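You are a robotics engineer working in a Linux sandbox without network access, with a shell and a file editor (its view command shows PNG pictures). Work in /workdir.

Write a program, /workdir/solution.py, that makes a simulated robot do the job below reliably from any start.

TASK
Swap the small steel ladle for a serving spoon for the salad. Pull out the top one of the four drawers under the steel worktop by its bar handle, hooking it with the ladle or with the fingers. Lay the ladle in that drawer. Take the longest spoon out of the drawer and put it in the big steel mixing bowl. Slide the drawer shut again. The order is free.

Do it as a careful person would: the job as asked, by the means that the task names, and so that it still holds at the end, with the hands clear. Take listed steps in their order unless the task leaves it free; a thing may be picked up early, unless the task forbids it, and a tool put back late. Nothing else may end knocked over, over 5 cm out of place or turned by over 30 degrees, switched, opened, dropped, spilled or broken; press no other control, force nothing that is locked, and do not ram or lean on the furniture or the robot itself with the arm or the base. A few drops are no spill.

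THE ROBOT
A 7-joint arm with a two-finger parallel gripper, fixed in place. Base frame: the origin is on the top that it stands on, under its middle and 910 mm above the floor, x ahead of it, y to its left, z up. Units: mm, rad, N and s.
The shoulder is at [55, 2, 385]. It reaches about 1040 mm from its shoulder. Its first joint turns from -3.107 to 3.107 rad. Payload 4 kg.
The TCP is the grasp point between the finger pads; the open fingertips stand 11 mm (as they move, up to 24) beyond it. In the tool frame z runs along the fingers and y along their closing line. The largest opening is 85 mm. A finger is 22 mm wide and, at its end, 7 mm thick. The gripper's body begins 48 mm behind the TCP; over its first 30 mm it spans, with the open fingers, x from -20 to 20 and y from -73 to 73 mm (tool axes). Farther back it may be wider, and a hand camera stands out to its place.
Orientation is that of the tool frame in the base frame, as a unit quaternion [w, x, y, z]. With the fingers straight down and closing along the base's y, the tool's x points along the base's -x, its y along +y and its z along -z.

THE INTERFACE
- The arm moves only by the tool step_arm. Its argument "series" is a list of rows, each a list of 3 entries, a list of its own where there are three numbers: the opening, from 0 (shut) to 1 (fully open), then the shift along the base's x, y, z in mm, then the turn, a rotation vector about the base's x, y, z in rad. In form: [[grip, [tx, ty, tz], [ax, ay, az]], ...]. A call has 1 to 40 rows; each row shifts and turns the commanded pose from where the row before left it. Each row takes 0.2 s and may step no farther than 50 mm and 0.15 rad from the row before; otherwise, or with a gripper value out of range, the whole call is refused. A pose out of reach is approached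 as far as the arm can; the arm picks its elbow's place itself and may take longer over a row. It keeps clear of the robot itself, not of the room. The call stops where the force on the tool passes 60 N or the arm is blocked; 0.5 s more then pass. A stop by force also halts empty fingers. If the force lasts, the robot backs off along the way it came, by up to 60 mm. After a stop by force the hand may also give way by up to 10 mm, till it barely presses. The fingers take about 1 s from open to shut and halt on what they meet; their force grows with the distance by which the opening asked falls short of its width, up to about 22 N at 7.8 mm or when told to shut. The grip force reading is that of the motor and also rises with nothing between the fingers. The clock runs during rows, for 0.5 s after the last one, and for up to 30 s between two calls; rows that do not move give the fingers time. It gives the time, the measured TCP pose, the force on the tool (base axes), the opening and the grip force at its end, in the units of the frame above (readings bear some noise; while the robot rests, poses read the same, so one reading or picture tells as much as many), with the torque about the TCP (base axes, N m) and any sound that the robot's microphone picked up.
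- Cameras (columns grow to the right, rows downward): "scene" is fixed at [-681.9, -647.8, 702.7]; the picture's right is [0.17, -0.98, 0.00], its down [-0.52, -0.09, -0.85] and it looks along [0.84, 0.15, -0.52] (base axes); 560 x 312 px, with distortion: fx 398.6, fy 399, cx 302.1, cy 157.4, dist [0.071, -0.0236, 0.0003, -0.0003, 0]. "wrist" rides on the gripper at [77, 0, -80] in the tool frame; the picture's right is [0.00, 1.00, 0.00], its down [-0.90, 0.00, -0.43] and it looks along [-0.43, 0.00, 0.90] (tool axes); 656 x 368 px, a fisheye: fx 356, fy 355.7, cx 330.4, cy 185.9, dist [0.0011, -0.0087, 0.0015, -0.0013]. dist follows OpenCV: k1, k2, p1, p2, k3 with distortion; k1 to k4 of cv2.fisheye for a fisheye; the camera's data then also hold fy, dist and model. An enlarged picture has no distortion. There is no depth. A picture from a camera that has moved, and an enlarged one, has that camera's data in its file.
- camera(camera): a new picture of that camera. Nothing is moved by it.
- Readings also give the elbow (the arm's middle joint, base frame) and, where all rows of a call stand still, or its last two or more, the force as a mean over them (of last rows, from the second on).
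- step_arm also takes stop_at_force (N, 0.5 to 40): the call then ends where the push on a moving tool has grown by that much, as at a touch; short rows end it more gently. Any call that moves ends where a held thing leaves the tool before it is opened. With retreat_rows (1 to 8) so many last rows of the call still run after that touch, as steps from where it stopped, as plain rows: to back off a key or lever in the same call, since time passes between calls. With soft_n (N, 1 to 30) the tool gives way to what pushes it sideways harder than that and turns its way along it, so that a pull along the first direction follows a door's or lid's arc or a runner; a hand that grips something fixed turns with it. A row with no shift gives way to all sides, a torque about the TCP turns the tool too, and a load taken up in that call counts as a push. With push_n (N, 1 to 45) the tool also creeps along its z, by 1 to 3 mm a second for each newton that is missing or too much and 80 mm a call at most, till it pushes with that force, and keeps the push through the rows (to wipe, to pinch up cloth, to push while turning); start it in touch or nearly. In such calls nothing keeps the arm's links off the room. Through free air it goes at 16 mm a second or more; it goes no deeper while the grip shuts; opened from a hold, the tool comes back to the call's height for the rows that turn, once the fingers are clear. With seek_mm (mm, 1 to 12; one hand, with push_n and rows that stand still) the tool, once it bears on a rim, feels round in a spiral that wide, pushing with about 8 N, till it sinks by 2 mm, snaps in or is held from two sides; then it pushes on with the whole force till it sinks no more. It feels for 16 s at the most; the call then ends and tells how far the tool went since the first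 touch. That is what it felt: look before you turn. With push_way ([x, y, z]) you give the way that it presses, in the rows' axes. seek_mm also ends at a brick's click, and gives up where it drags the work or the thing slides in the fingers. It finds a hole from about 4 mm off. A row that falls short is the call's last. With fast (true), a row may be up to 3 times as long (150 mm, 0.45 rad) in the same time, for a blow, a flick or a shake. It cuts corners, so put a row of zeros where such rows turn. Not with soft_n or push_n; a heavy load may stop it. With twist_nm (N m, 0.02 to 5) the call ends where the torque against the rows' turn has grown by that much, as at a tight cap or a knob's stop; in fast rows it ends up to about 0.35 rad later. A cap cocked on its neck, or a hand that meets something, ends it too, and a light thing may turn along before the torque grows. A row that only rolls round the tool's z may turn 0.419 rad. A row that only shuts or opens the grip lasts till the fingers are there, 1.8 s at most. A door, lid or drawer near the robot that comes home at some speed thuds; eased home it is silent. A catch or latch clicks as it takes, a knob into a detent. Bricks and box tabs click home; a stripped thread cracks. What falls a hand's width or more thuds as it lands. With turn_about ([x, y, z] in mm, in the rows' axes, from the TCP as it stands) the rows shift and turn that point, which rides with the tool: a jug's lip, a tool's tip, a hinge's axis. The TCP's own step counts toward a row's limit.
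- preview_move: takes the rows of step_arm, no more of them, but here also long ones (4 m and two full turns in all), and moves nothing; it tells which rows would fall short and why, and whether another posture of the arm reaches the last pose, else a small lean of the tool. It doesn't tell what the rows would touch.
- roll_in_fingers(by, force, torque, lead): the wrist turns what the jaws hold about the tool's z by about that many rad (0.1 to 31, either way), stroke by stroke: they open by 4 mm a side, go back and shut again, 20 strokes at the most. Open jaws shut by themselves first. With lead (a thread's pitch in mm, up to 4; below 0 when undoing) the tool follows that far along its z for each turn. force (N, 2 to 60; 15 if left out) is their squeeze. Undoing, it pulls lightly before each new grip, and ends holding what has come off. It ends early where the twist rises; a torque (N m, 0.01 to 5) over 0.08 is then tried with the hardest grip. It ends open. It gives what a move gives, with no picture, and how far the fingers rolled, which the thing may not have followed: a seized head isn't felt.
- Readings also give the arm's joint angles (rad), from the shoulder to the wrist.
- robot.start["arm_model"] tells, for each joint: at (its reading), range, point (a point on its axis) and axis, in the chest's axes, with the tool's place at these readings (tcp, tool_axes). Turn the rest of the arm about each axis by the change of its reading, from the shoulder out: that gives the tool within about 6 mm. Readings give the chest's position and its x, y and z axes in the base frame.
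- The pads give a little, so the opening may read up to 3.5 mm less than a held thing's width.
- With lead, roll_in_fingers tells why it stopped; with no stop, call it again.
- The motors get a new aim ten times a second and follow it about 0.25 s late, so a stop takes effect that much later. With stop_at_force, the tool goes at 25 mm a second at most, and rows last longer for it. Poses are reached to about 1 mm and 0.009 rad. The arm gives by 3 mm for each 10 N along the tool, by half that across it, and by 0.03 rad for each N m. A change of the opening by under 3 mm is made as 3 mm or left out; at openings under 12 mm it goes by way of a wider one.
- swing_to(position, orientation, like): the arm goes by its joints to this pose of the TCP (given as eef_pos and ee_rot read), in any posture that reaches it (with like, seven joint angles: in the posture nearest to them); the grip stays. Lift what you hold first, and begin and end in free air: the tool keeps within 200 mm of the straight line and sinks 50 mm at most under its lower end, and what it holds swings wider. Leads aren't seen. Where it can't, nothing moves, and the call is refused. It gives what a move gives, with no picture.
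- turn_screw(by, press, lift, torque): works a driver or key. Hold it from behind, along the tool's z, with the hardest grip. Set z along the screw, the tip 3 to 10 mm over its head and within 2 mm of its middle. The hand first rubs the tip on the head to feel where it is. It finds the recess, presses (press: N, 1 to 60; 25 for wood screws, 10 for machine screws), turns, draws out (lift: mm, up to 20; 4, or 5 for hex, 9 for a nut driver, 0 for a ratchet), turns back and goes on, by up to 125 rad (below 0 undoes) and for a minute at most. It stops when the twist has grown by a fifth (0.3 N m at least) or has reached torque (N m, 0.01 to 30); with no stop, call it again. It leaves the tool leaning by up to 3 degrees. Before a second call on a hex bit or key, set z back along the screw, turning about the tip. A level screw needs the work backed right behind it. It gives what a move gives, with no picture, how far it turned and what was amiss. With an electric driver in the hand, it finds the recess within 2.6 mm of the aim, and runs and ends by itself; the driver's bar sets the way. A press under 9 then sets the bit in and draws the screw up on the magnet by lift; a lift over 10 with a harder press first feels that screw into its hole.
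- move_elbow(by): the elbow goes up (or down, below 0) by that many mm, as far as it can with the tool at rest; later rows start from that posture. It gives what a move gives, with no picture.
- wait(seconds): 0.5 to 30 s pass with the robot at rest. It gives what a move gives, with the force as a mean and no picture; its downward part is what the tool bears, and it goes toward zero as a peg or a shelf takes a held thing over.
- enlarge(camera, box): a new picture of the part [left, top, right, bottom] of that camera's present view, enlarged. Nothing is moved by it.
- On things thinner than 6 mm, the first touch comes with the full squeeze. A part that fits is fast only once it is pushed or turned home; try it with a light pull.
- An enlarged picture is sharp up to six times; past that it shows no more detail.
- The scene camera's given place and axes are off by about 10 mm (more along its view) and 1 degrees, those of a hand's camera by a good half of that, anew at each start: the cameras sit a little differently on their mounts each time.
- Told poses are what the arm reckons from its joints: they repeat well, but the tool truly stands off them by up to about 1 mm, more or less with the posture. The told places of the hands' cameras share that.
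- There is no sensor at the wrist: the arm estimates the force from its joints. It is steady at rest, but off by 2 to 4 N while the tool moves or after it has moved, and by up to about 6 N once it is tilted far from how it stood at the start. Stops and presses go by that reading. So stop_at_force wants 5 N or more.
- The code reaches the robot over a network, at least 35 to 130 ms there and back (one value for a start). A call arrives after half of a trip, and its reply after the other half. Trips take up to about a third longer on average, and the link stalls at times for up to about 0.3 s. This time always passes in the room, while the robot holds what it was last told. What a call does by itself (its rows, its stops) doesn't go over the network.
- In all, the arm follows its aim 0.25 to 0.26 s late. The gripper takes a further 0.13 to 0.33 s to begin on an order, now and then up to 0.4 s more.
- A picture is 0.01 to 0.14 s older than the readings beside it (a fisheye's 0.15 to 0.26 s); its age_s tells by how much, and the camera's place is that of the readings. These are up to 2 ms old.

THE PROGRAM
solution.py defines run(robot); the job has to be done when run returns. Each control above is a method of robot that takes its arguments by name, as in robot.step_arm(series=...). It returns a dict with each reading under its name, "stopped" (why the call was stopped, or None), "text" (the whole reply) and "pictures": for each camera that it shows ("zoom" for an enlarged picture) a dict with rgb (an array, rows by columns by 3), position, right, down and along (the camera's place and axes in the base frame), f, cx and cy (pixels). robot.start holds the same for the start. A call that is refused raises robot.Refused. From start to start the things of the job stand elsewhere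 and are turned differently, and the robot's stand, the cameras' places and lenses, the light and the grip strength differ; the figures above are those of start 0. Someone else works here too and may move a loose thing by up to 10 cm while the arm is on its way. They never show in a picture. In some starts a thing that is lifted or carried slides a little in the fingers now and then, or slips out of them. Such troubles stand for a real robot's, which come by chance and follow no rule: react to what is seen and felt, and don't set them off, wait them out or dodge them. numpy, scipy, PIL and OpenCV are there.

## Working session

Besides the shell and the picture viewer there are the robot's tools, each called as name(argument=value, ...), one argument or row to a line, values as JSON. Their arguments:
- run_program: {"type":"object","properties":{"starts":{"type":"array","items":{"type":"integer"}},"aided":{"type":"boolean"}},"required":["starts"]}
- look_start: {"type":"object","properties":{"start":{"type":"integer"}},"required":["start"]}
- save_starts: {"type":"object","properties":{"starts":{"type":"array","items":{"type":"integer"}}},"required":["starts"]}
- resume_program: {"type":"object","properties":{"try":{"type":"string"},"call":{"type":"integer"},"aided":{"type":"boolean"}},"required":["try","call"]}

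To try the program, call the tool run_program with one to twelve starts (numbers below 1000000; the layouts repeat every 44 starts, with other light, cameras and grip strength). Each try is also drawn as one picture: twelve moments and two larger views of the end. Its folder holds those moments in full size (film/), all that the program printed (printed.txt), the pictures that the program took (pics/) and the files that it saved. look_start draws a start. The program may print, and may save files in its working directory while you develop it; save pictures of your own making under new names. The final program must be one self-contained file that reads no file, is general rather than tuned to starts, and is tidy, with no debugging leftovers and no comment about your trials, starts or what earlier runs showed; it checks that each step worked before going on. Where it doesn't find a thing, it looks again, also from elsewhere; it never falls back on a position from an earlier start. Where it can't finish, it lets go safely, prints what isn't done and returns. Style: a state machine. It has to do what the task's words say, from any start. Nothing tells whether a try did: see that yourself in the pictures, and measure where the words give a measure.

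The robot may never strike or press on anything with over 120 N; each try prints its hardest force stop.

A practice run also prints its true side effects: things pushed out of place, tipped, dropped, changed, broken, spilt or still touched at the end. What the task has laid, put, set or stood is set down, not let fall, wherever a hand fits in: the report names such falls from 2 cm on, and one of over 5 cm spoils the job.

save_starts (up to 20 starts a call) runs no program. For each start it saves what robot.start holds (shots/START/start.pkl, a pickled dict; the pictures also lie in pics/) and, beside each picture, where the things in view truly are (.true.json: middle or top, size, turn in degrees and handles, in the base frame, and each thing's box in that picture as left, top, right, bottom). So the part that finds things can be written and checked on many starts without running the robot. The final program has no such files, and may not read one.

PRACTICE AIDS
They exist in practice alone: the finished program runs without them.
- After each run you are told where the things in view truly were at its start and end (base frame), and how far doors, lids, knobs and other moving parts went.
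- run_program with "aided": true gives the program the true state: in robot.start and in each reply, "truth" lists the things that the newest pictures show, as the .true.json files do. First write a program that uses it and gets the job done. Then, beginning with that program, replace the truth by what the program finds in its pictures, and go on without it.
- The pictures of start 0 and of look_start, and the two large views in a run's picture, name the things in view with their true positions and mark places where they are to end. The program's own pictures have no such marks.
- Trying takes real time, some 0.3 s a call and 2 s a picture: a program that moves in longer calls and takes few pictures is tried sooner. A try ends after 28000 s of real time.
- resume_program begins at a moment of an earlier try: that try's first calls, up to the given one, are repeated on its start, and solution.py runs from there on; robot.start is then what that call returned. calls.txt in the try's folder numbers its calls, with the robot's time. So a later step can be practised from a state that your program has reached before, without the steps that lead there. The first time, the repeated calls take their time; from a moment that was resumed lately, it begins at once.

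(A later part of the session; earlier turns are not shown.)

```bash
cd /workdir; cat dev/p_plan.py
```

```text
# ---------------------------------------------------------------- the things and the room

class Shape:
    """A utensil as it lies on its back: u runs towards its head, v across it and z up from the top.

    The handle has rows of u, half width and z. The head is its rim, shrunk by some scale at each depth.
    grips are the u at which to take it and rolls the ways in which it may lie, the likely ones first. roll_cost
    tells how much a radian of roll counts against what a picture shows.
    """

    def __init__(self, name, handle, end, rim, inward, rings, grips, rolls, roll_cost):
        self.name, self.handle, self.rim, self.inward = name, np.array(handle, float), rim, np.array(inward, float)
        self.grips, self.rolls, self.roll_cost = grips, rolls, roll_cost
        middle = (rim.min(axis=0) + rim.max(axis=0)) / 2
        self.head = np.vstack([middle + scale * (rim - middle) + depth * self.inward for depth, scale in rings])
        sides = self.sides(np.linspace(*self.handle[[0, -1], 0], 14))
        self.points = np.vstack([*sides, end, self.head[::max(len(rim) // 12, 1)]])
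        self.tips = np.array([self.spine(self.handle[0, 0]), middle])

    def half_width(self, u):
        return np.interp(u, *self.handle[:, :2].T)

    def spine(self, u):
        return np.stack([u, 0 * u, np.interp(u, *self.handle[:, ::2].T)], axis=-1)

    def sides(self, u, toward=UP):
        """The handle's two edges as seen from this way; its cross section is an oval, 2.5 mm thick."""
        radii = np.column_stack([0 * u, self.half_width(u), 0 * u + 1.25])
        stretched = radii * [0, toward[2], -toward[1]]
        edge = radii * stretched / (np.linalg.norm(stretched, axis=1, keepdims=True) + 1e-9)
        return [self.spine(u) + side * edge for side in (1, -1)]


def circle(centre, normal, radius):
    angles = np.linspace(0, 2 * np.pi, 49)
    return centre + radius * np.column_stack([np.cos(angles), np.sin(angles)]) @ axes_from(normal, [1, 0, 0])[:, :2].T


def mirrored(half):
    """The closed curve made of this half and its mirror image."""
    half = np.array(half, float)
    return np.vstack([half, half[::-1] * [1, -1, 1], half[:1]])


LADLE = Shape("ladle", [(-90, 9.4, 27.6), (-50, 6.8, 19.4), (10, 5, 6.4), (36, 4.4, 2.7), (62, 5.2, 1.2)],
              end=mirrored([(-100, 9, 16), (-78, 8, 0)]), rim=circle([73.7, 0, 29.8], [-0.961, 0, 0.276], 28.3),
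              inward=(0.961, 0, -0.276), rings=((0, 1), (10, 0.95), (17, 0.87), (22, 0.75), (24.4, 0.62)),
              grips=(-15, -35, -55), rolls=((0,), (0.7, -0.7), (1.4, -1.4, 2.2, -2.2, 3.14)), roll_cost=0.02)
SPOON = Shape("spoon", [(-131, 6, 2), (-121, 8.1, 2.3), (-99, 7.5, 2.6), (-49, 6.1, 8), (0, 3.8, 15.5), (30, 3.2, 18.5),
                        (53, 4.8, 17)], end=mirrored([(-132, 4, 0), (-112, 8, 0)]),
              rim=mirrored([(55.4, 5.4, 14.5), (59, 12.3, 14.4), (63.8, 18.3, 14.2), (70.7, 23.8, 14.3), (80.5, 28.2, 14.5),
                            (92.4, 29.3, 14.8), (104, 27.7, 15.2), (116, 23.3, 15.9), (127, 16.6, 16.1), (135.2, 8, 16.4)]),
              inward=(0, 0, -1), rings=((0, 1), (7, 0.7), (12.5, 0.42), (15, 0.05)),
              grips=(12, -28, 28, -8, -48, -68), rolls=((0,), (0.28, -0.28)), roll_cost=0.1)


class Utensil:
    """A shape at a place."""

    def __init__(self, shape, origin, axes):
        self.shape, self.origin, self.axes = shape, np.asarray(origin, float), axes

    @classmethod
    def lying(cls, shape, place, bearing, roll=0.0):
        """At rest on a level top, the middle of its handle over this place and its head towards this bearing."""
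        rolled = turn([1, 0, 0], roll)
        points = shape.points @ rolled.T
        a, b = (part[part[:, 2].argmin()] for part in (points[points[:, 0] < 0], points[points[:, 0] > 0]))
        axes = turn(UP, bearing) @ turn([0, 1, 0], np.arctan2(b[2] - a[2], b[0] - a[0])) @ rolled
        return cls(shape, place - axes @ shape.spine(0.0) * [1, 1, 0] - (shape.points @ axes[2]).min() * UP, axes)

    def at(self, local):
        return self.origin + np.asarray(local) @ self.axes.T

    def ends(self):
        """The end of the handle and the middle of the head."""
        return self.at(self.shape.tips)

    def rest(self):
        """The place, bearing and roll of a lying utensil."""
        place = np.append(self.at(self.shape.spine(0.0))[:2], self.at(self.shape.points)[:, 2].min())
        return place, np.arctan2(self.axes[1, 0], self.axes[0, 0]), np.arctan2(*self.axes[2, 1:])

    def ground(self):
        """The height of the top that a lying utensil is on: the drawer's floor or the worktop."""
        return FLOOR if self.origin[2] < FLOOR / 2 else 0.0

    def in_tool(self, p, R):
        return Utensil(self.shape, R.T @ (self.origin - p), R.T @ self.axes)

    def carried(self, p, R):
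        """Where a utensil given in tool axes is while the tool is at this pose."""
        return Utensil(self.shape, p + R @ self.origin, R @ self.axes)

    def tool_pose(self, goal):
        """The tool pose that brings a utensil given in tool axes to goal."""
        R = goal.axes @ self.axes.T
        return goal.origin - R @ self.origin, R


class Bowl:
    """The mixing bowl: the middle of its foot, and its axes, since it may stand a little tilted on something."""

    def __init__(self, place, tilt=(0.0, 0.0)):
        self.foot = np.array([place[0], place[1], 40 * np.hypot(*tilt)])
        self.axes = Rotation.from_rotvec([*tilt, 0]).as_matrix()
        self.top = self.foot + BOWL_HEIGHT * self.axes[:, 2]

    def holding(self, thing, bearing):
        """A thing given in the bowl's axes, turned round in the bowl to this bearing."""
        return thing.carried(self.foot, self.axes @ turn(UP, bearing))


BOWL_RADIUS, BOWL_HEIGHT = 129.0, 125.0
BOWL_PROFILE = np.array([(0, 4), (55, 4), (80, 20), (100, 45), (114, 80), (123, 122), (130, 124)], float)
FLOOR, WALL_TOP, HALF_WIDTH, FRONT_WALL, BACK_WALL = -150.0, -73.0, 254.0, 74.0, 560.0      # inside the shut top drawer
BAR_HEIGHT, DRAWER_PITCH = -113.0, 144.0
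EDGE = 18.0                 # the worktop's edge, behind the shut drawer's bar
SHUT, UNLATCHED, FULL_PULL = 6.0, 120.0, 472.0      # how far the drawer is out
COLUMN_RADIUS = 65.0        # the arm's own foot
HANDLE_OPENING = 32.0
PICK_OPENING = 36.0
CLOSING_STEPS = (PICK_OPENING, 27.0, 20.0)
HOVER = 130.0


class Room:
    """What is known of the furniture and the things, and how clear of it all the hand is."""

    def __init__(self, arm):
        self.arm = arm
        self.frame = None           # its origin lies over the middle of the shut drawer's handle
        self.pulled = 0.0
        self.bowl = None
        self.ladle = None
        self.spoon_in_bowl = None

    def drawer_floor(self):
        """Two opposite corners of the drawer's floor."""
        return np.array([(-HALF_WIDTH, FRONT_WALL - self.pulled), (HALF_WIDTH, BACK_WALL - self.pulled)])

    def boxes(self):
        """Worktop, cabinets under and over it, the drawer's front and walls, and other things on the top."""
        out = self.pulled
        return [((-2000, EDGE, -40), (2000, 900, 0)),
                ((-2000, 40, -900), (-HALF_WIDTH, 900, -40)),
                ((HALF_WIDTH, 40, -900), (2000, 900, -40)),
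                ((-290, 40, -900), (290, 900, -160)),
                ((-290, 55, -62), (290, 900, -40)),
                ((-2000, 430, 580), (2000, 900, 1300)),
                ((-290, 40 - out, -190), (290, 59 - out, -43)),
                ((-270, 40 - out, -190), (270, FRONT_WALL - out, WALL_TOP)),
                ((-270, 40 - out, -190), (-HALF_WIDTH, 40, WALL_TOP)),
                ((HALF_WIDTH, 40 - out, -190), (270, 40, WALL_TOP)),
                ((-270, BACK_WALL - out, -190), (270, 900, WALL_TOP)),
                ((-2000, -20, 0), (2000, 900, 135)) if self.bowl is None else ((-2000, 400, 0), (2000, 900, 320))]

    def gaps(self, points, resting):
        """The distance of each point from the room; resting points may touch what things lie on."""
        local = self.frame.local(points)
        gaps = [box_distance(local, low, high) for low, high in self.boxes()]
        gaps[0] = np.where(resting & (local[:, 1] > EDGE) & (local[:, 2] > -10), np.inf, gaps[0])
        gaps.append(np.where(resting | (local[:, 1] < 40 - self.pulled), np.inf, local[:, 2] - FLOOR))
        gaps.append(segment_distance(points, self.arm.shoulder * [1, 1, 0], self.arm.shoulder) - COLUMN_RADIUS)
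        if self.bowl is not None:
            x, y, z = ((points - self.bowl.foot) @ self.bowl.axes).T
            section = np.column_stack([np.hypot(x, y), z])
            gaps += [segment_distance(section, a, b) for a, b in zip(BOWL_PROFILE, BOWL_PROFILE[1:])]
        if self.spoon_in_bowl is not None:
            gaps.append(segment_distance(points, *self.spoon_in_bowl.ends()) - 15)
        return np.min(gaps, axis=0)

    def clearance(self, p, R, opening, held=None):
        """The gap between the room and the hand with what it holds."""
        centres, radii = self.arm.balls(p, R, opening)
        gap = (self.gaps(centres, radii < 5.5) - radii).min()
        if held is not None:
            gap = min(gap, self.gaps(held.carried(p, R).at(held.shape.points), np.array(True)).min())
        return float(gap)

    def headroom(self, p, R, opening, held=None):
        """The height of the hand and what it holds over the worktop, where other things may stand."""
        centres, radii = hand_balls(p, R, opening)
        points = centres - radii[:, None] * UP
        if held is not None:
            points = np.vstack([points, held.carried(p, R).at(held.shape.points)])
        local = self.frame.local(points)
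        return local[local[:, 1] > EDGE, 2].min(initial=np.inf)


# ---------------------------------------------------------------- planning

class HandleMoves:
    """Tool poses at the drawer's bar. slope turns the tool about the bar, lean tips it along the bar."""

    def __init__(self, arm, room):
        self.arm, self.room = arm, room
        self.side = np.sign(np.dot(room.frame.origin - arm.shoulder, room.frame.x))

    def way(self, lean, slope):
        frame = self.room.frame
        return frame.x * self.side * np.sin(lean) + (frame.y * np.sin(slope) - UP * np.cos(slope)) * np.cos(lean)

    def bar(self, offset, pulled):
        return self.room.frame.at(-offset * self.side, -pulled, BAR_HEIGHT)

    def pinch(self, lean, slope, pulled):
        """The bar between the pads, the upper finger behind it."""
        z = self.way(lean, slope)
        return self.bar(25, pulled) - 8 * z, axes_from(z, self.room.frame.x * self.side)

    def hook(self, pulled, gap=0.0):
        """The shut fingers between the bar and the drawer's front."""
        R = axes_from(self.way(0.45, np.interp(pulled, (140, 240), (0.3, 0.05))), -self.room.frame.y)
        return self.bar(52, pulled) - (17 + gap) * R[:, 0] - 11 * R[:, 2], R

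    def push(self, lean, pulled, gap=0.0):
        """The shut fingers against the bar's outer side."""
        R = axes_from(self.way(lean, np.interp(pulled, (120, 320), (0.45, 0.0))), -self.room.frame.y)
        return self.bar(78, pulled) + (17 + gap) * R[:, 0] - 8 * R[:, 2], R

    def pinch_angles(self, pulled):
        """The most upright pinch that clears the worktop and stays in reach up to pulled."""
        for lean, slope in itertools.product(np.radians(np.arange(25, 56, 5)), np.radians(np.arange(40, 76, 2.5))):
            p, R = self.pinch(lean, slope, self.room.pulled)
            if (self.room.clearance(p, R, HANDLE_OPENING) > 6
                    and self.arm.reaches((p - 100 * R[:, 2], R), (p, R), self.pinch(lean, slope, pulled))):
                return lean, slope
        raise Trouble("the drawer's handle is out of reach")

    def push_lean(self, pulled):
        """The most upright push that is in reach from a drawer this far out till it is shut, or None."""
        return next((lean for lean in (0.35, 0.52, 0.7) if self.arm.reaches(
            *(self.push(lean, out, gap=9) for out in np.linspace(pulled, -20, 8)), spare=4)), None)

    def longest_pull(self):
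        """How far the drawer can be drawn out and still be pushed back."""
        return next(pulled for pulled in np.arange(FULL_PULL, -1, -4)
                    if pulled == 0 or self.arm.reaches(self.hook(pulled), spare=4) and self.push_lean(pulled + 3))


def grasps(arm, room, thing, grip):
    """Grasps across a handle with the fingertips just over the top that it lies on.

    Those that are upright, roomy and near the place grip on the handle come first.
    """
    shape, (place, bearing, _), options, tight = thing.shape, thing.rest(), [], []
    way = heading(bearing)
    for pitch, roll, camera_side in itertools.product(np.arange(-44, 45, 4), np.arange(-44, 45, 4), (1, -1)):
        R = axes_from(turn(way, np.radians(roll)) @ turn(np.cross(UP, way), np.radians(pitch)) @ -UP, way * camera_side)
        cost = abs(pitch) + 2.2 * abs(roll) + (shape is SPOON and camera_side == 1) * 40 - 4 * np.dot(R[:, 0], level(place))
        options += [(cost + 0.4 * abs(u - grip), float(u), R) for u in shape.grips]
    for _, u, R in sorted(options, key=lambda option: option[0]):
        p = thing.at(shape.spine(u)) - 12 * R[:, 2]
        if not arm.reaches((p, R)):
            continue
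        lowest = min(lowest_point(p, R, opening) for opening in (CLOSING_STEPS[-1], 8))
        p = p + R[:, 2] * (place[2] + 1.5 - lowest) / R[2, 2]
        deepest = max(np.dot(thing.at(side[0]) - p, R[:, 2]) for side in shape.sides(np.array([u])))
        if (deepest < tip_reach(8) - 4.5 and room.clearance(p, R, PICK_OPENING) > 4
                and arm.reaches((p - HOVER * R[:, 2], R), (p, R), (p + 50 * UP, R))):
            gap = min(room.clearance(p - back * R[:, 2], R, PICK_OPENING) for back in (0, 40, 80, HOVER))
            if gap > 8:
                yield p, R
            elif gap > 4:
                tight.append((p, R))
    yield from tight


def plan_lift(arm, room, held, p, R, height):
    """Tool poses that raise a held thing from where it lay, drawing it from under the worktop or the bowl first."""
    def clear(poses, gap):
        return all(room.clearance(*pose, 12, held) > gap for pose in between(poses, 15))

    frame, start = room.frame, min(room.clearance(p, R, 12, held), 8) - 1
    slanting = ((p + 35 * UP - out * frame.y, R) for out in (0, 15, 30))
    loose = next((pose for pose in slanting if clear([(p, R), pose], start)), None)
    if loose is None:
        return None
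    for out, aside, tip in sorted(itertools.product(np.arange(-20, 221, 20), (0, -30, 30, -70, 70), (0, 0.25, -0.25)),
                                  key=lambda option: abs(option[0]) + 2 * abs(option[1]) + 200 * abs(option[2])):
        free = (loose[0] + 100 * abs(tip) * UP - out * frame.y + aside * frame.x, turn(frame.x, tip) @ R)
        if room.clearance(*free, 12, held) > 10:
            top = (arm.raised(*free, height), free[1])
            if (top[0] is not None and arm.reaches((p, R), free, top, spare=4)
                    and clear([top, free], 10) and clear([free, loose], start)):
                return [loose, free, top]
    return None


@functools.lru_cache(maxsize=None)
def leaning_spoon(lean, roll, skew=0.0):
    """The spoon in a bowl at the origin: its handle just over the rim at +x, its head just over the inner wall."""
    axes = turn(UP, np.pi + skew) @ turn([0, 1, 0], lean) @ turn([1, 0, 0], roll)
    origins = [BOWL_RADIUS - 4, 0, BOWL_HEIGHT + 4] - SPOON.spine(np.arange(-125.0, 20)) @ axes.T
    x, y, z = np.moveaxis(origins[:, None] + SPOON.head @ axes.T, -1, 0)
    return Utensil(SPOON, origins[np.argmax(np.all(z > np.interp(np.hypot(x, y), *BOWL_PROFILE.T) + 2, axis=1))], axes)


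def plan_lean(arm, room, held):
    """The tool pose that leans the spoon in the bowl with its handle out of the way, or None."""
    options = []
    for lean, roll, bearing in itertools.product((0.67, 0.78), (0, 0.17, -0.17, 0.35, -0.35), np.arange(0, 6.28, 0.175)):
        goal = room.bowl.holding(leaning_spoon(lean, roll), bearing)
        p, R = held.tool_pose(goal)
        joints, end = arm.posture(p, R, spare=4), goal.ends()[0]
        depth = room.frame.local(end)[1]
        if joints is None or depth > 370 or np.hypot(*(end - arm.shoulder)[:2]) < 140:
            continue
        near_ladle = 0 if room.ladle is None else max(260 - np.hypot(*(end - room.ladle.origin)[:2]), 0)
        cost = (12 * lean + 4 * abs(roll) + 0.5 * abs(joints[4]) + 2 * max(abs(joints[6]) - 2, 0) + max(0.8 - joints[3], 0)
                + 3 * max(0.6 - joints[5], 0) + (max(EDGE + 100 - depth, 0) + near_ladle) / 60)
        options.append((cost, p, R))
    for _, p, R in sorted(options, key=lambda option: option[0]):
        if (arm.reaches((p + 160 * UP, R), (p, R), (p - 110 * R[:, 2], R), spare=4)
                and all(room.clearance(p - back * R[:, 2], R, 30) > 10 for back in (0, 50, 110))):
            return p, R
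    return None


def plan_lay(arm, room, thing, held, floor_map):
    """The tool pose that lays a thing, held as it lay, on a roomy part of the drawer's floor with little turning; or None."""
    frame, options, (_, bearing_now, roll_now) = room.frame, [], thing.rest()
    fingers = (grid((-11, 12, 22), (-25, 26, 50), (15, 16)) - held.origin) @ held.axes
    places = grid((-230, 231, 10), (FRONT_WALL + 16 - room.pulled, EDGE - 20, 10), (FLOOR, FLOOR + 1))
    places = frame.origin + places @ frame.axes.T
    for bearing, more_roll in itertools.product(np.arctan2(frame.x[1], frame.x[0]) + np.radians(np.arange(0, 360, 15)),
                                                (0, 0.25, -0.25, 0.5, -0.5)):
        lying = Utensil.lying(held.shape, np.zeros(3), bearing, roll_now + more_roll)
        p, R = held.tool_pose(lying)
        drop = max(2 - lowest_point(p, R, PICK_OPENING), 0)
        footprint = lying.at(np.vstack([held.shape.points, fingers]))
        gaps = floor_map.gap(frame.local(places[:, None] + footprint)[..., :2]).min(axis=1)
        cost = 3 * np.arccos(np.cos(bearing - bearing_now)) + 30 * abs(more_roll) + drop
        options += [(cost - min(gaps[i], 40) - gaps[i] / 10, places[i] + p + drop * UP, R)
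                    for i in np.flatnonzero((gaps > 4) & (drop < 10) & arm.spans(places + p, R))]
    for _, p, R in sorted(options, key=lambda option: option[0]):
        above = list(between([(p, R), (p + (130 - p[2]) * UP, R)], 25))
        if (arm.reaches((p - 120 * R[:, 2], R), (p, R), *above)
                and all(room.clearance(p - back * R[:, 2], R, opening) > 10
                        for back, opening in ((120, FULL_OPENING), (110, FULL_OPENING), (60, PICK_OPENING)))
                and all(room.clearance(*pose, PICK_OPENING, held) > 10 for pose in above)):
            return p, R
    return None


# A way to draw a thing along: the tool's pose and opening at the thing, its shift from there, and its way off.
Drag = collections.namedtuple("Drag", "p R opening shift away")


def plan_fetch(arm, room, thing):
    """The longest drag towards the robot of a thing on the worktop, with its head between the fingers; or None."""
    head, handle = thing.at(thing.shape.head), thing.at(thing.shape.spine(np.arange(-80.0, 50, 5)))
    middle = (head.min(axis=0) + head.max(axis=0)) / 2
    way = level(arm.shoulder - middle)
    if np.ptp(head @ np.cross(UP, way)) > 68:
        return None
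    for length, lean, back in itertools.product((100, 70, 45, 25), np.arange(0, 1, 0.04), (6, 14)):
        R = axes_from(-UP * np.cos(lean) - way * np.sin(lean), -way)
        p = middle - back * R[:, 2]
        poses = [(p + up * UP + along * way, R) for along in (0, length) for up in (0, 90)]
        centres, radii = hand_balls(p, R, FULL_OPENING)
        if (arm.reaches(*poses, spare=4) and lowest_point(p, R, 30) > 1.5
                and np.min(np.linalg.norm(centres - handle[:, None], axis=2) - radii) > 6
                and all(room.clearance(*pose, FULL_OPENING, thing.in_tool(p, R)) > 8 for pose in poses)):
            return Drag(p, R, FULL_OPENING, length * way, 90 * UP)
    return None


def plan_rake(arm, room, thing):
    """A drag into the open part of the drawer, with the shut fingertips behind the handle or in the head; or None."""
    frame, shape, options, (place, bearing, _) = room.frame, thing.shape, [], thing.rest()
    local = frame.local(place)[:2]
    to_open = frame.axes[:, :2] @ (np.clip(local, (-120, FRONT_WALL + 100 - room.pulled), (120, -80)) - local)
    way = heading(bearing + np.pi / 2)
    if abs(np.dot(way, to_open)) < 10:
        return None
    way *= np.sign(np.dot(way, to_open))
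    spots = [(abs(u) / 60 + (24 - behind) / 4, thing.at(shape.spine(u)), behind)
             for u in np.linspace(12, shape.handle[0, 0] + 15, 4) for behind in (24, 16)]
    if np.dot(thing.axes[2], shape.inward) < -0.7:
        spots.append((0.3, thing.ends()[1], 0))
    for back, aside, spin in grid((0, 1.3, 0.2), (-0.9, 1, 0.3), (0, 6.2, np.pi / 12)):
        z = unit(aside * np.cross(UP, way) - back * way - UP)
        R = turn(z, spin) @ axes_from(z, way)
        options += [(cost + back + abs(aside), spot - behind * np.hypot(1, back) * way, R) for cost, spot, behind in spots]
    for _, spot, R in sorted(options, key=lambda option: option[0]):
        p = spot + R[:, 2] * (max(spot[2] - 10, FLOOR + 1.5) - lowest_point(spot, R, 0)) / R[2, 2]
        poses = [(end - back * R[:, 2], R) for end in (p, p + 45 * way) for back in (0, 40, 80, HOVER)]
        centres, radii = hand_balls(p, R, 0)
        if (np.all((centres[:, 2] - radii)[radii > 6.5] > FLOOR + 24) and arm.reaches(*poses)
                and all(room.clearance(*pose, 0) > 7 for pose in poses)):
            return Drag(p, R, 0.0, 45 * way, -HOVER * R[:, 2])
    return None


def plan_view(arm, room, target, distance, way=-UP):
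    """A tool pose from which the hand camera looks at target as nearly this way as it can."""
    out, options = level(target - arm.shoulder), []
    for lean, spin in itertools.product((0, 0.2, -0.2, 0.4, -0.4, 0.65, 0.9, 1.2), np.radians(np.arange(0, 360, 20))):
        along = unit(unit(way) + lean * out)
        p, R = camera_pose(target - distance * along, along, turn(along, spin) @ axes_from(along, UP + out)[:, 0])
        joints = arm.posture(p, R)
        if joints is not None:
            options.append((8 * abs(lean) + 0.6 * abs(joints[4]) + 0.25 * abs(joints[6] - arm.joints[6])
                            + 2 * max(0.7 - joints[5], 0), p, R))
    for _, p, R in sorted(options, key=lambda option: option[0]):
        if room.clearance(p, R, FULL_OPENING) > 30 and room.headroom(p, R, FULL_OPENING) > 90:
            return p, R
    return None


def plan_route(arm, room, p, R, held=None):
    """Where to rise to, and where to come down from, on the lowest clear way to a pose; or None."""
    def margins(poses):
        return np.min([(room.clearance(*pose, arm.opening, held), room.headroom(*pose, arm.opening, held))
                       for pose in poses], axis=0)

    if not arm.reaches((p, R), spare=2):
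        return None
    ends, routes = [(arm.p, arm.R), (p, R)], []
    for height in (-np.inf, 60, 130, 200, 270, 340, 410):
        start, goal = (arm.raised(*end, height) for end in ends)
        if start is None or goal is None:
            continue
        first = arm.posture(start, arm.R, spare=4) if start[2] > arm.p[2] else arm.joints
        across = [arm.tool_pose(joints) for joints in np.linspace(first, arm.posture(goal, R, spare=2), 16)[1:]]
        routes.append((margins(between([ends[0], (start, arm.R), *across, ends[1]], 25)), (start, goal)))
        if np.all(routes[-1][0] > np.minimum(margins(ends) - 3, (25, 90))):
            return routes[-1][1]
    return next((route for margin, route in routes if np.all(margin > np.minimum(margins(ends) - 3, (10, 60)))), None)
```

```bash
cd /workdir; cat dev/p_see.py
```

```text
NOTES = []
NOTE = NOTES.append
# ---------------------------------------------------------------- pictures

class Outline:
    """Points along curves, each with the curve's direction there and the number of the part that it belongs to."""

    def __init__(self, *parts, spacing=4.0):
        rows = []
        for number, curves in enumerate(parts):
            for curve in map(np.array, curves):
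                run = np.append(0, np.cumsum(np.linalg.norm(np.diff(curve, axis=0), axis=1)))
                marks = np.linspace(0, run[-1], int(run[-1] / spacing) + 2)
                knots = np.column_stack([np.interp(marks, run, column) for column in curve.T])
                steps = np.diff(knots, axis=0)
                rows.append(np.column_stack([knots[1:] - steps / 2, steps / np.linalg.norm(steps, axis=1)[:, None],
                                             np.full(len(steps), number)]))
        rows = np.vstack(rows).astype(np.float32)
        self.points, self.tangents = rows[:, :3], rows[:, 3:6]
        self.members = np.float32(rows[:, 6:] == np.arange(len(parts)))


def edge_tensor(image):
    """The gradient at twice its angle, so that both sides of a line add up; its length is the edge's energy."""
    gx, gy = (cv2.Scharr(image, cv2.CV_32F, *order) / 32 for order in ((1, 0), (0, 1)))
    tensor = cv2.GaussianBlur(np.dstack([(gx * gx - gy * gy).mean(2), (2 * gx * gy).mean(2)]), (0, 0), 0.6)
    return tensor, np.linalg.norm(tensor, axis=2)


class Picture:
    """A picture of the hand camera, turned into a field that tells where sharp edges are and how they run."""

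    def __init__(self, data, mount, opening):
        self.data = data
        self.told_axes = np.column_stack([data[name] for name in ("right", "down", "along")])
        self.R = self.told_axes @ CAMERA_AXES.T
        self.p = data["position"] - self.R @ CAMERA_PLACE
        self.set_mount(mount)
        light = cv2.GaussianBlur(np.log(data["rgb"].astype(np.float32) + 12), (0, 0), 0.7)
        self.texture = np.clip((light - cv2.GaussianBlur(light, (0, 0), 3)).mean(2), -0.1, 0.1)
        tensor, energy = edge_tensor(light)
        _, detail = edge_tensor(light - 0.85 * cv2.GaussianBlur(light, (0, 0), 1.9))
        self.sharpness = detail / (detail + max(6 * np.median(detail), 1e-4))
        field = tensor * (self.sharpness / (cv2.dilate(energy, np.ones((3, 3))) + 1e-9))[..., None]
        self.fields = {0: np.dstack([field, np.ones_like(energy)])}
        if opening is not None:
            self.hide_fingers(opening)

    def set_mount(self, mount):
        """Corrects the camera's told place by a shift and by a turn about the TCP, both in its own axes."""
        spin = Rotation.from_rotvec(self.told_axes @ mount[3:]).as_matrix()
        self.eye = np.float32(self.p + spin @ (self.data["position"] + self.told_axes @ mount[:3] - self.p))
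        self.axes = np.float32(spin @ self.told_axes)

    def project(self, points):
        data = self.data
        x, y, z = np.moveaxis((np.asarray(points, np.float32) - self.eye) @ self.axes, -1, 0)
        if data.get("model") == "fisheye":
            off_axis = np.hypot(x, y) + 1e-6
            angle = np.arctan2(off_axis, z)
            scale = angle * np.polyval(np.float32([*data["dist"][::-1], 1]), angle * angle) / off_axis
        else:
            scale = 1 / np.maximum(z, 1e-3)
        return data["cx"] + data["f"] * x * scale, data["cy"] + data.get("fy", data["f"]) * y * scale

    def ground(self, height):
        """Where the ray of each pixel of an enlarged picture comes down to this height."""
        v, u = np.indices(self.sharpness.shape, np.float32)
        rays = np.dstack([u - self.data["cx"], v - self.data["cy"], np.full_like(u, self.data["f"])]) @ self.axes.T
        return self.eye + rays * ((height - self.eye[2]) / np.minimum(rays[..., 2:], -1e-3))

    def only(self, mask):
        """A copy of the picture with all but these pixels out of view."""
        part = copy.copy(self)
        part.fields = {0: self.fields[0] * mask[..., None]}
        return part

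    def hide_fingers(self, opening):
        covered, half, tip = np.zeros(self.sharpness.shape, np.uint8), opening / 2, tip_reach(opening)
        for side, box in itertools.product((1, -1), (((-13, 13), (half - 1.5, half + 13), (tip - 40, tip + 1)),
                                                     ((-20, 20), (half - 8, half + 32), (tip - 64, tip - 34)))):
            corners = self.project(self.p + np.array(list(itertools.product(*box))) * [1, side, 1] @ self.R.T)
            cv2.fillConvexPoly(covered, cv2.convexHull(np.int32(np.clip(np.column_stack(corners), -1e4, 1e4))), 1)
        self.fields = self.only(covered == 0).fields

    def sample(self, image, u, v):
        u, v, shape = np.float32(u).reshape(-1, u.shape[-1]), np.float32(v).reshape(-1, u.shape[-1]), u.shape
        chunks = [cv2.remap(image, u[i:i + 30000], v[i:i + 30000], cv2.INTER_LINEAR) for i in range(0, len(u), 30000)]
        return np.concatenate(chunks).reshape(shape + image.shape[2:])

    def edges_near(self, points):
        """Whether sharp edges show close to each of these points."""
        strength = cv2.GaussianBlur(np.hypot(*np.moveaxis(self.fields[0], -1, 0)[:2]), (0, 0), 5)
        return self.sample(cv2.dilate(strength, np.ones((9, 9))), *self.project(points[None] + 10 * UP))[0] > 0.12

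    def agreement(self, points, tangents, blur=0):
        """How well, from -1 to 1, an edge runs along each point's tangent, and whether the point is in view."""
        if blur not in self.fields:
            gain = np.float32([1 + blur / 2, 1 + blur / 2, 1])
            self.fields[blur] = np.clip(cv2.GaussianBlur(self.fields[0], (0, 0), blur) * gain, -1, 1)
        u, v = self.project(points)
        du, dv = np.subtract(self.project(points + tangents), (u, v))
        a, b, seen = np.moveaxis(self.sample(self.fields[blur], u, v), -1, 0)
        return (a * (dv * dv - du * du) - b * 2 * du * dv) / (du * du + dv * dv + 1e-9), seen


def climb(score, start, steps):
    """The nearest peak of score, and its height."""
    start, steps = np.array(start, float), np.array(steps, float)
    simplex = np.vstack([np.zeros(len(start)), np.eye(len(start))])
    best = optimize.minimize(lambda x: -score(start + x * steps), simplex[0], method="Nelder-Mead",
                             options=dict(initial_simplex=simplex, xatol=0.05, fatol=1e-3, maxfev=300))
    return start + best.x * steps, -best.fun


def highest(found):
    return max(found, key=lambda peak: peak[1])


def peaks(scores, places, apart, count):
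    """The indices of the best scores whose places lie apart from each other."""
    found, left = [], np.array(scores, float)
    while len(found) < count and np.isfinite(left.max(initial=-np.inf)):
        found.append(int(np.argmax(left)))
        left[np.linalg.norm(places - places[found[-1]], axis=1) < apart] = -np.inf
    return found


def match(pictures, model, origins, axes, slack=0.0, least_seen=0.6):
    """For each origin, how well each part of a model placed there shows, give or take slack mm.

    A model gives its outline for the way to the eye. A part counts as poorer where less than the share
    least_seen of it is in view.
    """
    origins, total, seen = np.reshape(origins, (-1, 1, 3)), 0, 0
    for picture in pictures:
        to_eye = picture.eye - origins.mean(axis=(0, 1))
        outline = model(*np.round(unit(to_eye) @ axes, 1))
        blur = np.round(2 * slack * picture.data["f"] / np.linalg.norm(to_eye)) / 2
        found = picture.agreement(np.float32(origins + outline.points @ axes.T), np.float32(outline.tangents @ axes.T), blur)
        shares = np.array(found) @ (outline.members / outline.members.sum(axis=0))
        total, seen = total + shares[0], seen + shares[1]
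    return total / np.maximum(seen, least_seen)


# ---------------------------------------------------------------- how the things look

@functools.lru_cache(maxsize=None)
def finger_model(*_):
    return Outline([np.array(edge) * [1, side, 1] for side in (1, -1) for edge in (
        [(11, 48.8, -25), (11, 48.8, 5)], [(11, 43.75, -25), (11, 43.75, 5)], [(-11.2, 42.5, -22), (-11.2, 42.5, 5)],
        [(8.8, 43.5, 10.3), (8.8, 48, 10.3)], [(6, 42.5, 11.1), (-6, 42.5, 11.1)], [(11, 44, -26.5), (11, 48, -26.5)])],
        spacing=2)


@functools.lru_cache(maxsize=None)
def edge_model(*_):
    """The bright line on the worktop's rounded edge."""
    return Outline([[(-900, EDGE + 2.4, 0), (900, EDGE + 2.4, 0)]], spacing=12)


@functools.lru_cache(maxsize=None)
def bar_model(*toward):
    """The streaks along a bar handle and its posts, and the places beside and beyond it where none should be."""
    x, y = np.eye(3)[:2]
    across_bar, across_post = unit(np.cross(x, toward)), unit(np.cross(y, toward))

    def along_bar(offsets, start, end):
        return [[offset * across_bar + side * u * x for u in (start, end)] for offset in offsets for side in (1, -1)]

    return Outline(along_bar((-6, -3, 0, 3, 6), 0, 98),
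                   [[side * 80 * x + offset * across_post + v * y for v in (9, 38)]
                    for offset in (-4, 0, 4) for side in (1, -1)],
                   along_bar((-10, 10), 0, 98), along_bar((-4, 0, 4), 106, 140), spacing=8)


@functools.lru_cache(maxsize=None)
def bowl_model(*_):
    return Outline(*([circle(z * UP, UP, radius)] for radius, z in ((129.5, 123.5), (122, 124), (57, 4))), spacing=10)


def arc(ring, keep):
    """The stretch of a closed curve whose points are marked."""
    first = np.argmax(keep & ~np.roll(keep, 1))
    return np.roll(ring, -first, axis=0)[:keep.sum()]


@functools.lru_cache(maxsize=None)
def utensil_model(shape, spacing, *toward):
    """The outer and inner half of the handle, the head's far contour and its rim, and where a longer thing would go on."""
    marks = np.linspace(*shape.handle[[0, -1], 0], 13)
    outer, inner = shape.sides(marks[:7], toward), shape.sides(marks[6:], toward)
    view = axes_from(toward, [1, 0, 0.01])
    flat = np.float32(shape.head @ view[:, :2])
    hull = shape.head[cv2.convexHull(flat, returnPoints=False)[:, 0]] @ view
    hull[:, 2] = hull[:, 2].mean()
    contour = arc(hull, hull[:, 0] > hull[:, 0].min() + 0.2 * np.ptp(hull[:, 0])) @ view.T
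    rim = shape.rim if np.dot(shape.inward, toward) < 0.05 else arc(shape.rim, (shape.rim - shape.tips[1]) @ toward > -1)
    return Outline(outer + [[side[0] - [3, 0, 0] for side in outer]], inner, [contour], [rim],
                   [[side[0] + u * unit(side[0] - side[-1]) for u in (18, 45)] for side in outer], spacing=spacing)


def rate_bar(pictures, frame, places, slack):
    bar, posts, beside, beyond = match(pictures, bar_model, frame.origin + places @ frame.axes.T, frame.axes, slack).T
    return 0.6 * bar + 0.4 * posts - 0.25 * np.maximum(beside, 0) - 0.3 * np.maximum(beyond, 0)


def rate_utensil(picture, thing, slack, shifts=0.0):
    model = functools.partial(utensil_model, thing.shape, 3 + 4 * slack)
    outer, inner, contour, rim, beyond = match([picture], model, thing.origin + shifts, thing.axes, slack).T
    poorest = np.min([outer, inner, 0.65 * contour + 0.35 * rim], axis=0)
    return (outer + inner + contour + rim) / 8 + poorest / 2 - 0.3 * np.maximum(beyond, 0)


def unhidden(picture, room, height):
    """The part of a picture that shows the top at this height, with no furniture or bowl in the way."""
    def ground(z):
        return np.moveaxis(room.frame.local(picture.ground(z)), -1, 0)[:2]

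    if height < FLOOR / 2:
        low, high = room.drawer_floor()
        mask = ((ground(0)[1] < EDGE - 3) & (ground(-38)[1] < EDGE - 3) & (ground(-43)[1] > 62 - room.pulled)
                & (ground(FLOOR)[1] < high[1] - 7))
        for z, margin in ((FLOOR + 17, -3), (WALL_TOP, 4)):
            mask &= np.all((ground(z).T > low + margin) & (ground(z).T < high - margin), axis=-1).T
    else:
        mask = np.abs(ground(0)[1] - EDGE) > 7
    if room.bowl is not None:
        for radius, z in BOWL_PROFILE[2:]:
            mask &= np.linalg.norm((picture.ground(z) - room.bowl.top)[..., :2], axis=2) > radius + 4
    return picture.only(mask)


# ---------------------------------------------------------------- finding things

MAYBE, LIKELY, SURE = 0.36, 0.44, 0.53      # how well a utensil shows


def find_mount(pictures):
    """How the hand camera sits off its told place, from where the open fingers show in its pictures."""
    def score(shifts, roll, slack=0.0):
        total = 0
        for picture in pictures:
            picture.set_mount([0, 0, 0, 0, 0, roll])
            total = total + match([picture], finger_model, picture.p - shifts @ picture.told_axes.T, picture.R, slack)[:, 0]
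        return total / len(pictures)

    shifts = grid((-14, 15), (-14, 15), (-20, 21, 2))
    best, quality = highest(climb(lambda x: score(x[:3], x[3])[0], [*shifts[i], roll], [0.5, 0.5, 1, 0.005])
                            for i in peaks(score(shifts, 0.0, 0.45), shifts, 3, 2) for roll in (-0.01, 0, 0.01))
    return np.array([*best[:3], 0, 0, best[3]])


def find_turn(ahead, spun, aside, mount):
    """The mount with the turn that makes pictures from one spot agree: one downwards, one spun round, one to the side."""
    points = (ahead.eye * [1, 1, 0] + grid((-360, 360, 4), (-360, 360, 4), (0, 1))).reshape(180, 180, 3)

    def likeness(other, angles):
        views = []
        for picture in (ahead, other):
            picture.set_mount([*mount[:3], *angles])
            views.append(picture.sample(picture.texture * picture.fields[0][..., 2], *picture.project(points)))
        a, b = (view * (views[0] * views[1] != 0) for view in views)
        return np.sum(a * b) / np.sqrt(np.sum(a * a) * np.sum(b * b) + 1e-9)

    tilts = grid((-0.033, 0.034, 0.003), (-0.033, 0.034, 0.003))
    tilt, _ = climb(lambda x: likeness(spun, [*x, 0]), max(tilts, key=lambda x: likeness(spun, [*x, 0])), [0.001] * 2)
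    roll = max(np.arange(-0.035, 0.035, 0.0005), key=lambda x: likeness(aside, [*tilt, x]))
    NOTE([mount[5], likeness(spun, [*tilt, roll]), likeness(aside, [*tilt, roll])])
    return np.array([*mount[:3], *tilt, roll])


def rate_edge(pictures, frame, offsets, slack):
    origins = frame.origin + np.reshape(offsets, (-1, 1)) * frame.y
    return np.array([match([picture], edge_model, origins, frame.axes, slack)[:, 0] for picture in pictures])


def find_edge(pictures):
    """A frame at the long straight edge of the top that the robot stands on, or None."""
    def score(angle, offsets, slack):
        shares = rate_edge(pictures, Frame([0, 0], heading(angle)), offsets, slack)
        return (shares.mean(axis=0) + shares.min(axis=0)) / 2

    lines = grid((0, 2 * np.pi, 0.012), (-350, -60, 3))
    scores = np.concatenate([score(angle, np.unique(lines[:, 1]), 2.0) for angle in np.unique(lines[:, 0])])
    (angle, offset), quality = highest(climb(lambda x: score(*x, 1.0)[0], lines[i], [0.005, 2])
                                       for i in peaks(scores, lines * [500, 1], 8, 6))
    NOTE(quality)
    return Frame(offset * heading(angle), heading(angle)) if quality > 0.1 else None


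def fit_edge(pictures, frame):
    """The frame, shifted and turned to where the worktop's edge shows in pictures taken from over the top."""
    def moved(angle, offset):
        return Frame(frame.at(0, offset, 0), turn(UP, angle) @ frame.y)

    best = np.zeros(2)
    for slack in (3.0, 1.5, 0.7):
        best, _ = climb(lambda x: rate_edge(pictures, moved(*x), 0.0, slack).mean(), best, [0.002 * slack, slack])
    return moved(*best)


def find_drawers(picture, frame):
    """How far along the counter the stack of four drawers is, from their bar handles; or None."""
    middle = frame.local(picture.eye)[0]
    places = grid((middle - 560, middle + 560, 2), (-10, 11, 2), (BAR_HEIGHT, BAR_HEIGHT + 1))
    scores = np.concatenate([np.mean([rate_bar([picture], frame, part - below * DRAWER_PITCH * UP, 1.0)
                                      for below in range(4)], axis=0) for part in np.array_split(places, 10)])
    NOTE([round(float(scores[i]),2) for i in peaks(scores,places,30,3)])
    return places[scores.argmax(), 0] if scores.max() > 0.23 else None


def find_pull(picture, frame):
    """How far the top drawer is out, from where its bar shows; or None."""
    places = grid((-490, 15, 1), (-8, 9, 2), (BAR_HEIGHT, BAR_HEIGHT + 1))[:, [1, 0, 2]]
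    scores = np.concatenate([rate_bar([picture], frame, part, 0.7) for part in np.array_split(places, 20)])
    NOTE([round(float(scores[i]),2) for i in peaks(scores,places,30,2)])
    return -places[scores.argmax(), 1] if scores.max() > 0.38 else None


def find_bowl(pictures, room):
    """The mixing bowl on the worktop, or None."""
    def score(feet, axes, slack):
        return match(pictures, bowl_model, feet, axes, slack) @ [0.5, 0.3, 0.2]

    def fit(place):
        def rate(x, slack):
            bowl = Bowl(x[:2], x[2:])
            return score(bowl.foot, bowl.axes, slack)[0] - 0.5 * np.hypot(*x[2:])

        best = [*place[:2], 0, 0]
        for slack in (3.0, 1.0):
            best, quality = climb(lambda x: rate(x, slack), best, slack * np.array([2, 2, 0.015, 0.015]))
        return Bowl(best[:2], best[2:]), quality

    places = room.frame.origin + grid((-650, 651, 5), (50, 420, 5), (0, 1)) @ room.frame.axes.T
    bowl, quality = highest(fit(places[i]) for i in peaks(score(places, np.eye(3), 3.0), places, 8, 5))
    NOTE([quality, np.degrees(np.arccos(bowl.axes[2,2]))])
    return bowl if quality > 0.35 else None


def bowl_shows(picture, room):
    """Whether the bowl's rim, of which little may be in view, runs where it is thought to be."""
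    feet = room.bowl.foot + grid((-6, 7, 2), (-6, 7, 2), (0, 1))
    quality = match([picture], bowl_model, feet, room.bowl.axes, 1.5, least_seen=0.12)[:, :2].mean(axis=1).max()
    NOTE(quality)
    return quality > 0.3


def best_apart(guesses, count):
    """The best ways of lying that differ from each other, out of these pairs of a way and its score."""
    marks = np.array([[*place, *(100 * heading(bearing)), 20 * roll] for (place, bearing, roll), _ in guesses])
    return [guesses[i][0] for i in peaks([score for _, score in guesses], marks, 15, count)]


class Scan:
    """Looks in a picture for a utensil on the top at this height. A way of lying is a place, a bearing and a roll."""

    def __init__(self, shape, picture, room, height):
        self.shape, self.frame, self.picture = shape, room.frame, unhidden(picture, room, height)
        self.low, self.high = room.drawer_floor() if height == FLOOR else np.array([(-650, EDGE - 100), (650, 400)])
        places = self.frame.origin + grid(*zip(self.low, self.high, (7, 7)), (height, height + 1)) @ self.frame.axes.T
        self.places = places[self.picture.edges_near(places)]

    def rate(self, places, bearing, roll, slack):
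        """How well the utensil shows at each of these places; it counts against it if it would go through a wall."""
        thing, places = Utensil.lying(self.shape, np.zeros(3), bearing, roll), np.reshape(places, (-1, 3))
        middles, spread = self.frame.local(places)[:, :2], thing.at(self.shape.points) @ self.frame.axes[:, :2]
        beyond = np.maximum(self.low - middles - spread.min(axis=0), middles + spread.max(axis=0) - self.high).max(axis=1)
        return rate_utensil(self.picture, thing, slack, places[:, None]) - 0.02 * np.maximum(beyond - 2 - 2 * slack, 0)

    def settle(self, place, bearing, roll):
        """The best of the ways of lying close to this one, and its score."""
        places = place + grid((-18, 19, 3), (-7.5, 8, 2.5), (0, 1)) @ turn(UP, bearing).T
        bearings = bearing + np.radians(np.arange(-5, 6, 2))
        scores = np.array([self.rate(places, other, roll, 1.7) for other in bearings])
        i, j = np.unravel_index(scores.argmax(), scores.shape)
        return (places[j], bearings[i], roll), scores.max()

    def fit(self, place, bearing, roll):
        """The utensil lying about like this that shows best, and how well it does."""
        def way(x):
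            return place + [x[0], x[1], 0], bearing + x[2], roll + 0.45 * np.tanh(x[3])

        best = np.zeros(4)
        for slack in (2.5, 1.0):
            best, quality = climb(lambda x: self.rate(*way(x), slack)[0] - self.shape.roll_cost * abs(way(x)[2]),
                                  best, slack * np.array([1, 1, 0.01, 0.2]))
        return Utensil.lying(self.shape, *way(best)), quality

    def sweep(self, rolls):
        """The best fits in all of the picture."""
        guesses = []
        for roll, bearing in itertools.product(rolls if len(self.places) else (), np.radians(np.arange(0, 360, 6))):
            scores = self.rate(self.places, bearing, roll, 3.5)
            guesses += [((self.places[i], bearing, roll), scores[i]) for i in peaks(scores, self.places, 30, 3)]
        guesses = [self.settle(*guess) for guess in best_apart(guesses, 30 * len(rolls))]
        return [self.fit(*guess) for guess in best_apart(guesses, 4)]


def find_lying(shape, pictures, room, height, expected=None):
    """The likeliest utensil of this shape on the worktop or on the drawer's floor, and how well it shows."""
    scans, fits = [Scan(shape, picture, room, height) for picture in pictures], [(None, 0.0)]
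    if expected is not None:
        (x, y, _), bearing, _ = expected.rest()
        fits += [scan.fit(*scan.settle(np.array([x, y, height]), bearing, roll)[0])
                 for scan in scans for roll in itertools.chain(*shape.rolls)]
    for rolls in shape.rolls:
        if highest(fits)[1] < SURE:
            fits += [fit for scan in scans for fit in scan.sweep(rolls)]
    thing, quality = highest(fits)
    NOTE([len(fits),round(float(quality),2),round(float(max([q for t, q in fits if t is None or np.abs(t.origin - thing.origin).max() > 50])),2)])
    return thing, quality


def find_in_bowl(picture, room):
    """The spoon that leans in the bowl, or None."""
    def moved(thing, x):
        return Utensil(SPOON, thing.origin + x[:3], thing.axes @ Rotation.from_rotvec(x[3:]).as_matrix())

    def fit(thing):
        best, quality = climb(lambda x: rate_utensil(picture, moved(thing, x), 1.5)[0], np.zeros(6),
                              [3, 3, 3, 0.15, 0.04, 0.03])
        return moved(thing, best), quality

    guesses = [room.bowl.holding(leaning_spoon(lean, roll, skew), bearing)
               for lean, roll, skew, bearing in itertools.product(
                   (0.5, 0.6, 0.67, 0.78), (0,), (-0.15, -0.07, 0, 0.07, 0.15), np.arange(0, 6.28, 0.06))]
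    scores = [rate_utensil(picture, thing, 3.5)[0] for thing in guesses]
    thing, quality = highest(fit(guesses[i]) for i in peaks(scores, np.array([g.ends().ravel() for g in guesses]), 15, 4))
    NOTE(quality)
    return thing if quality > 0.3 else None


class FloorMap:
    """How far each place of the open drawer's floor is from anything that lies there, or from what is not seen."""
    CELL = 2.0

    def __init__(self, pictures, room):
        self.corner = np.array([-HALF_WIDTH, FRONT_WALL - room.pulled])
        xs, ys = np.arange(self.corner[0], HALF_WIDTH, self.CELL), np.arange(self.corner[1], EDGE, self.CELL)
        cells = np.stack([*np.meshgrid(xs, ys, indexing="ij"), np.full((len(xs), len(ys)), FLOOR + 6)], axis=-1)
        seen, taken = np.zeros((2, len(xs), len(ys)), bool)
        for picture in (unhidden(picture, room, FLOOR) for picture in pictures):
            pixels = picture.project(room.frame.origin + cells @ room.frame.axes.T)
            field = picture.fields[0]
            seen |= picture.sample(field[..., 2], *pixels) > 0.9
            taken |= picture.sample(cv2.GaussianBlur(np.hypot(field[..., 0], field[..., 1]), (0, 0), 2), *pixels) > 0.2
        self.distances = ndimage.distance_transform_edt(np.pad(seen & ~taken, 1))[1:-1, 1:-1] * self.CELL

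    def gap(self, places):
        cells = np.moveaxis((places - self.corner) / self.CELL, -1, 0)
        return ndimage.map_coordinates(self.distances, cells, order=0)
```

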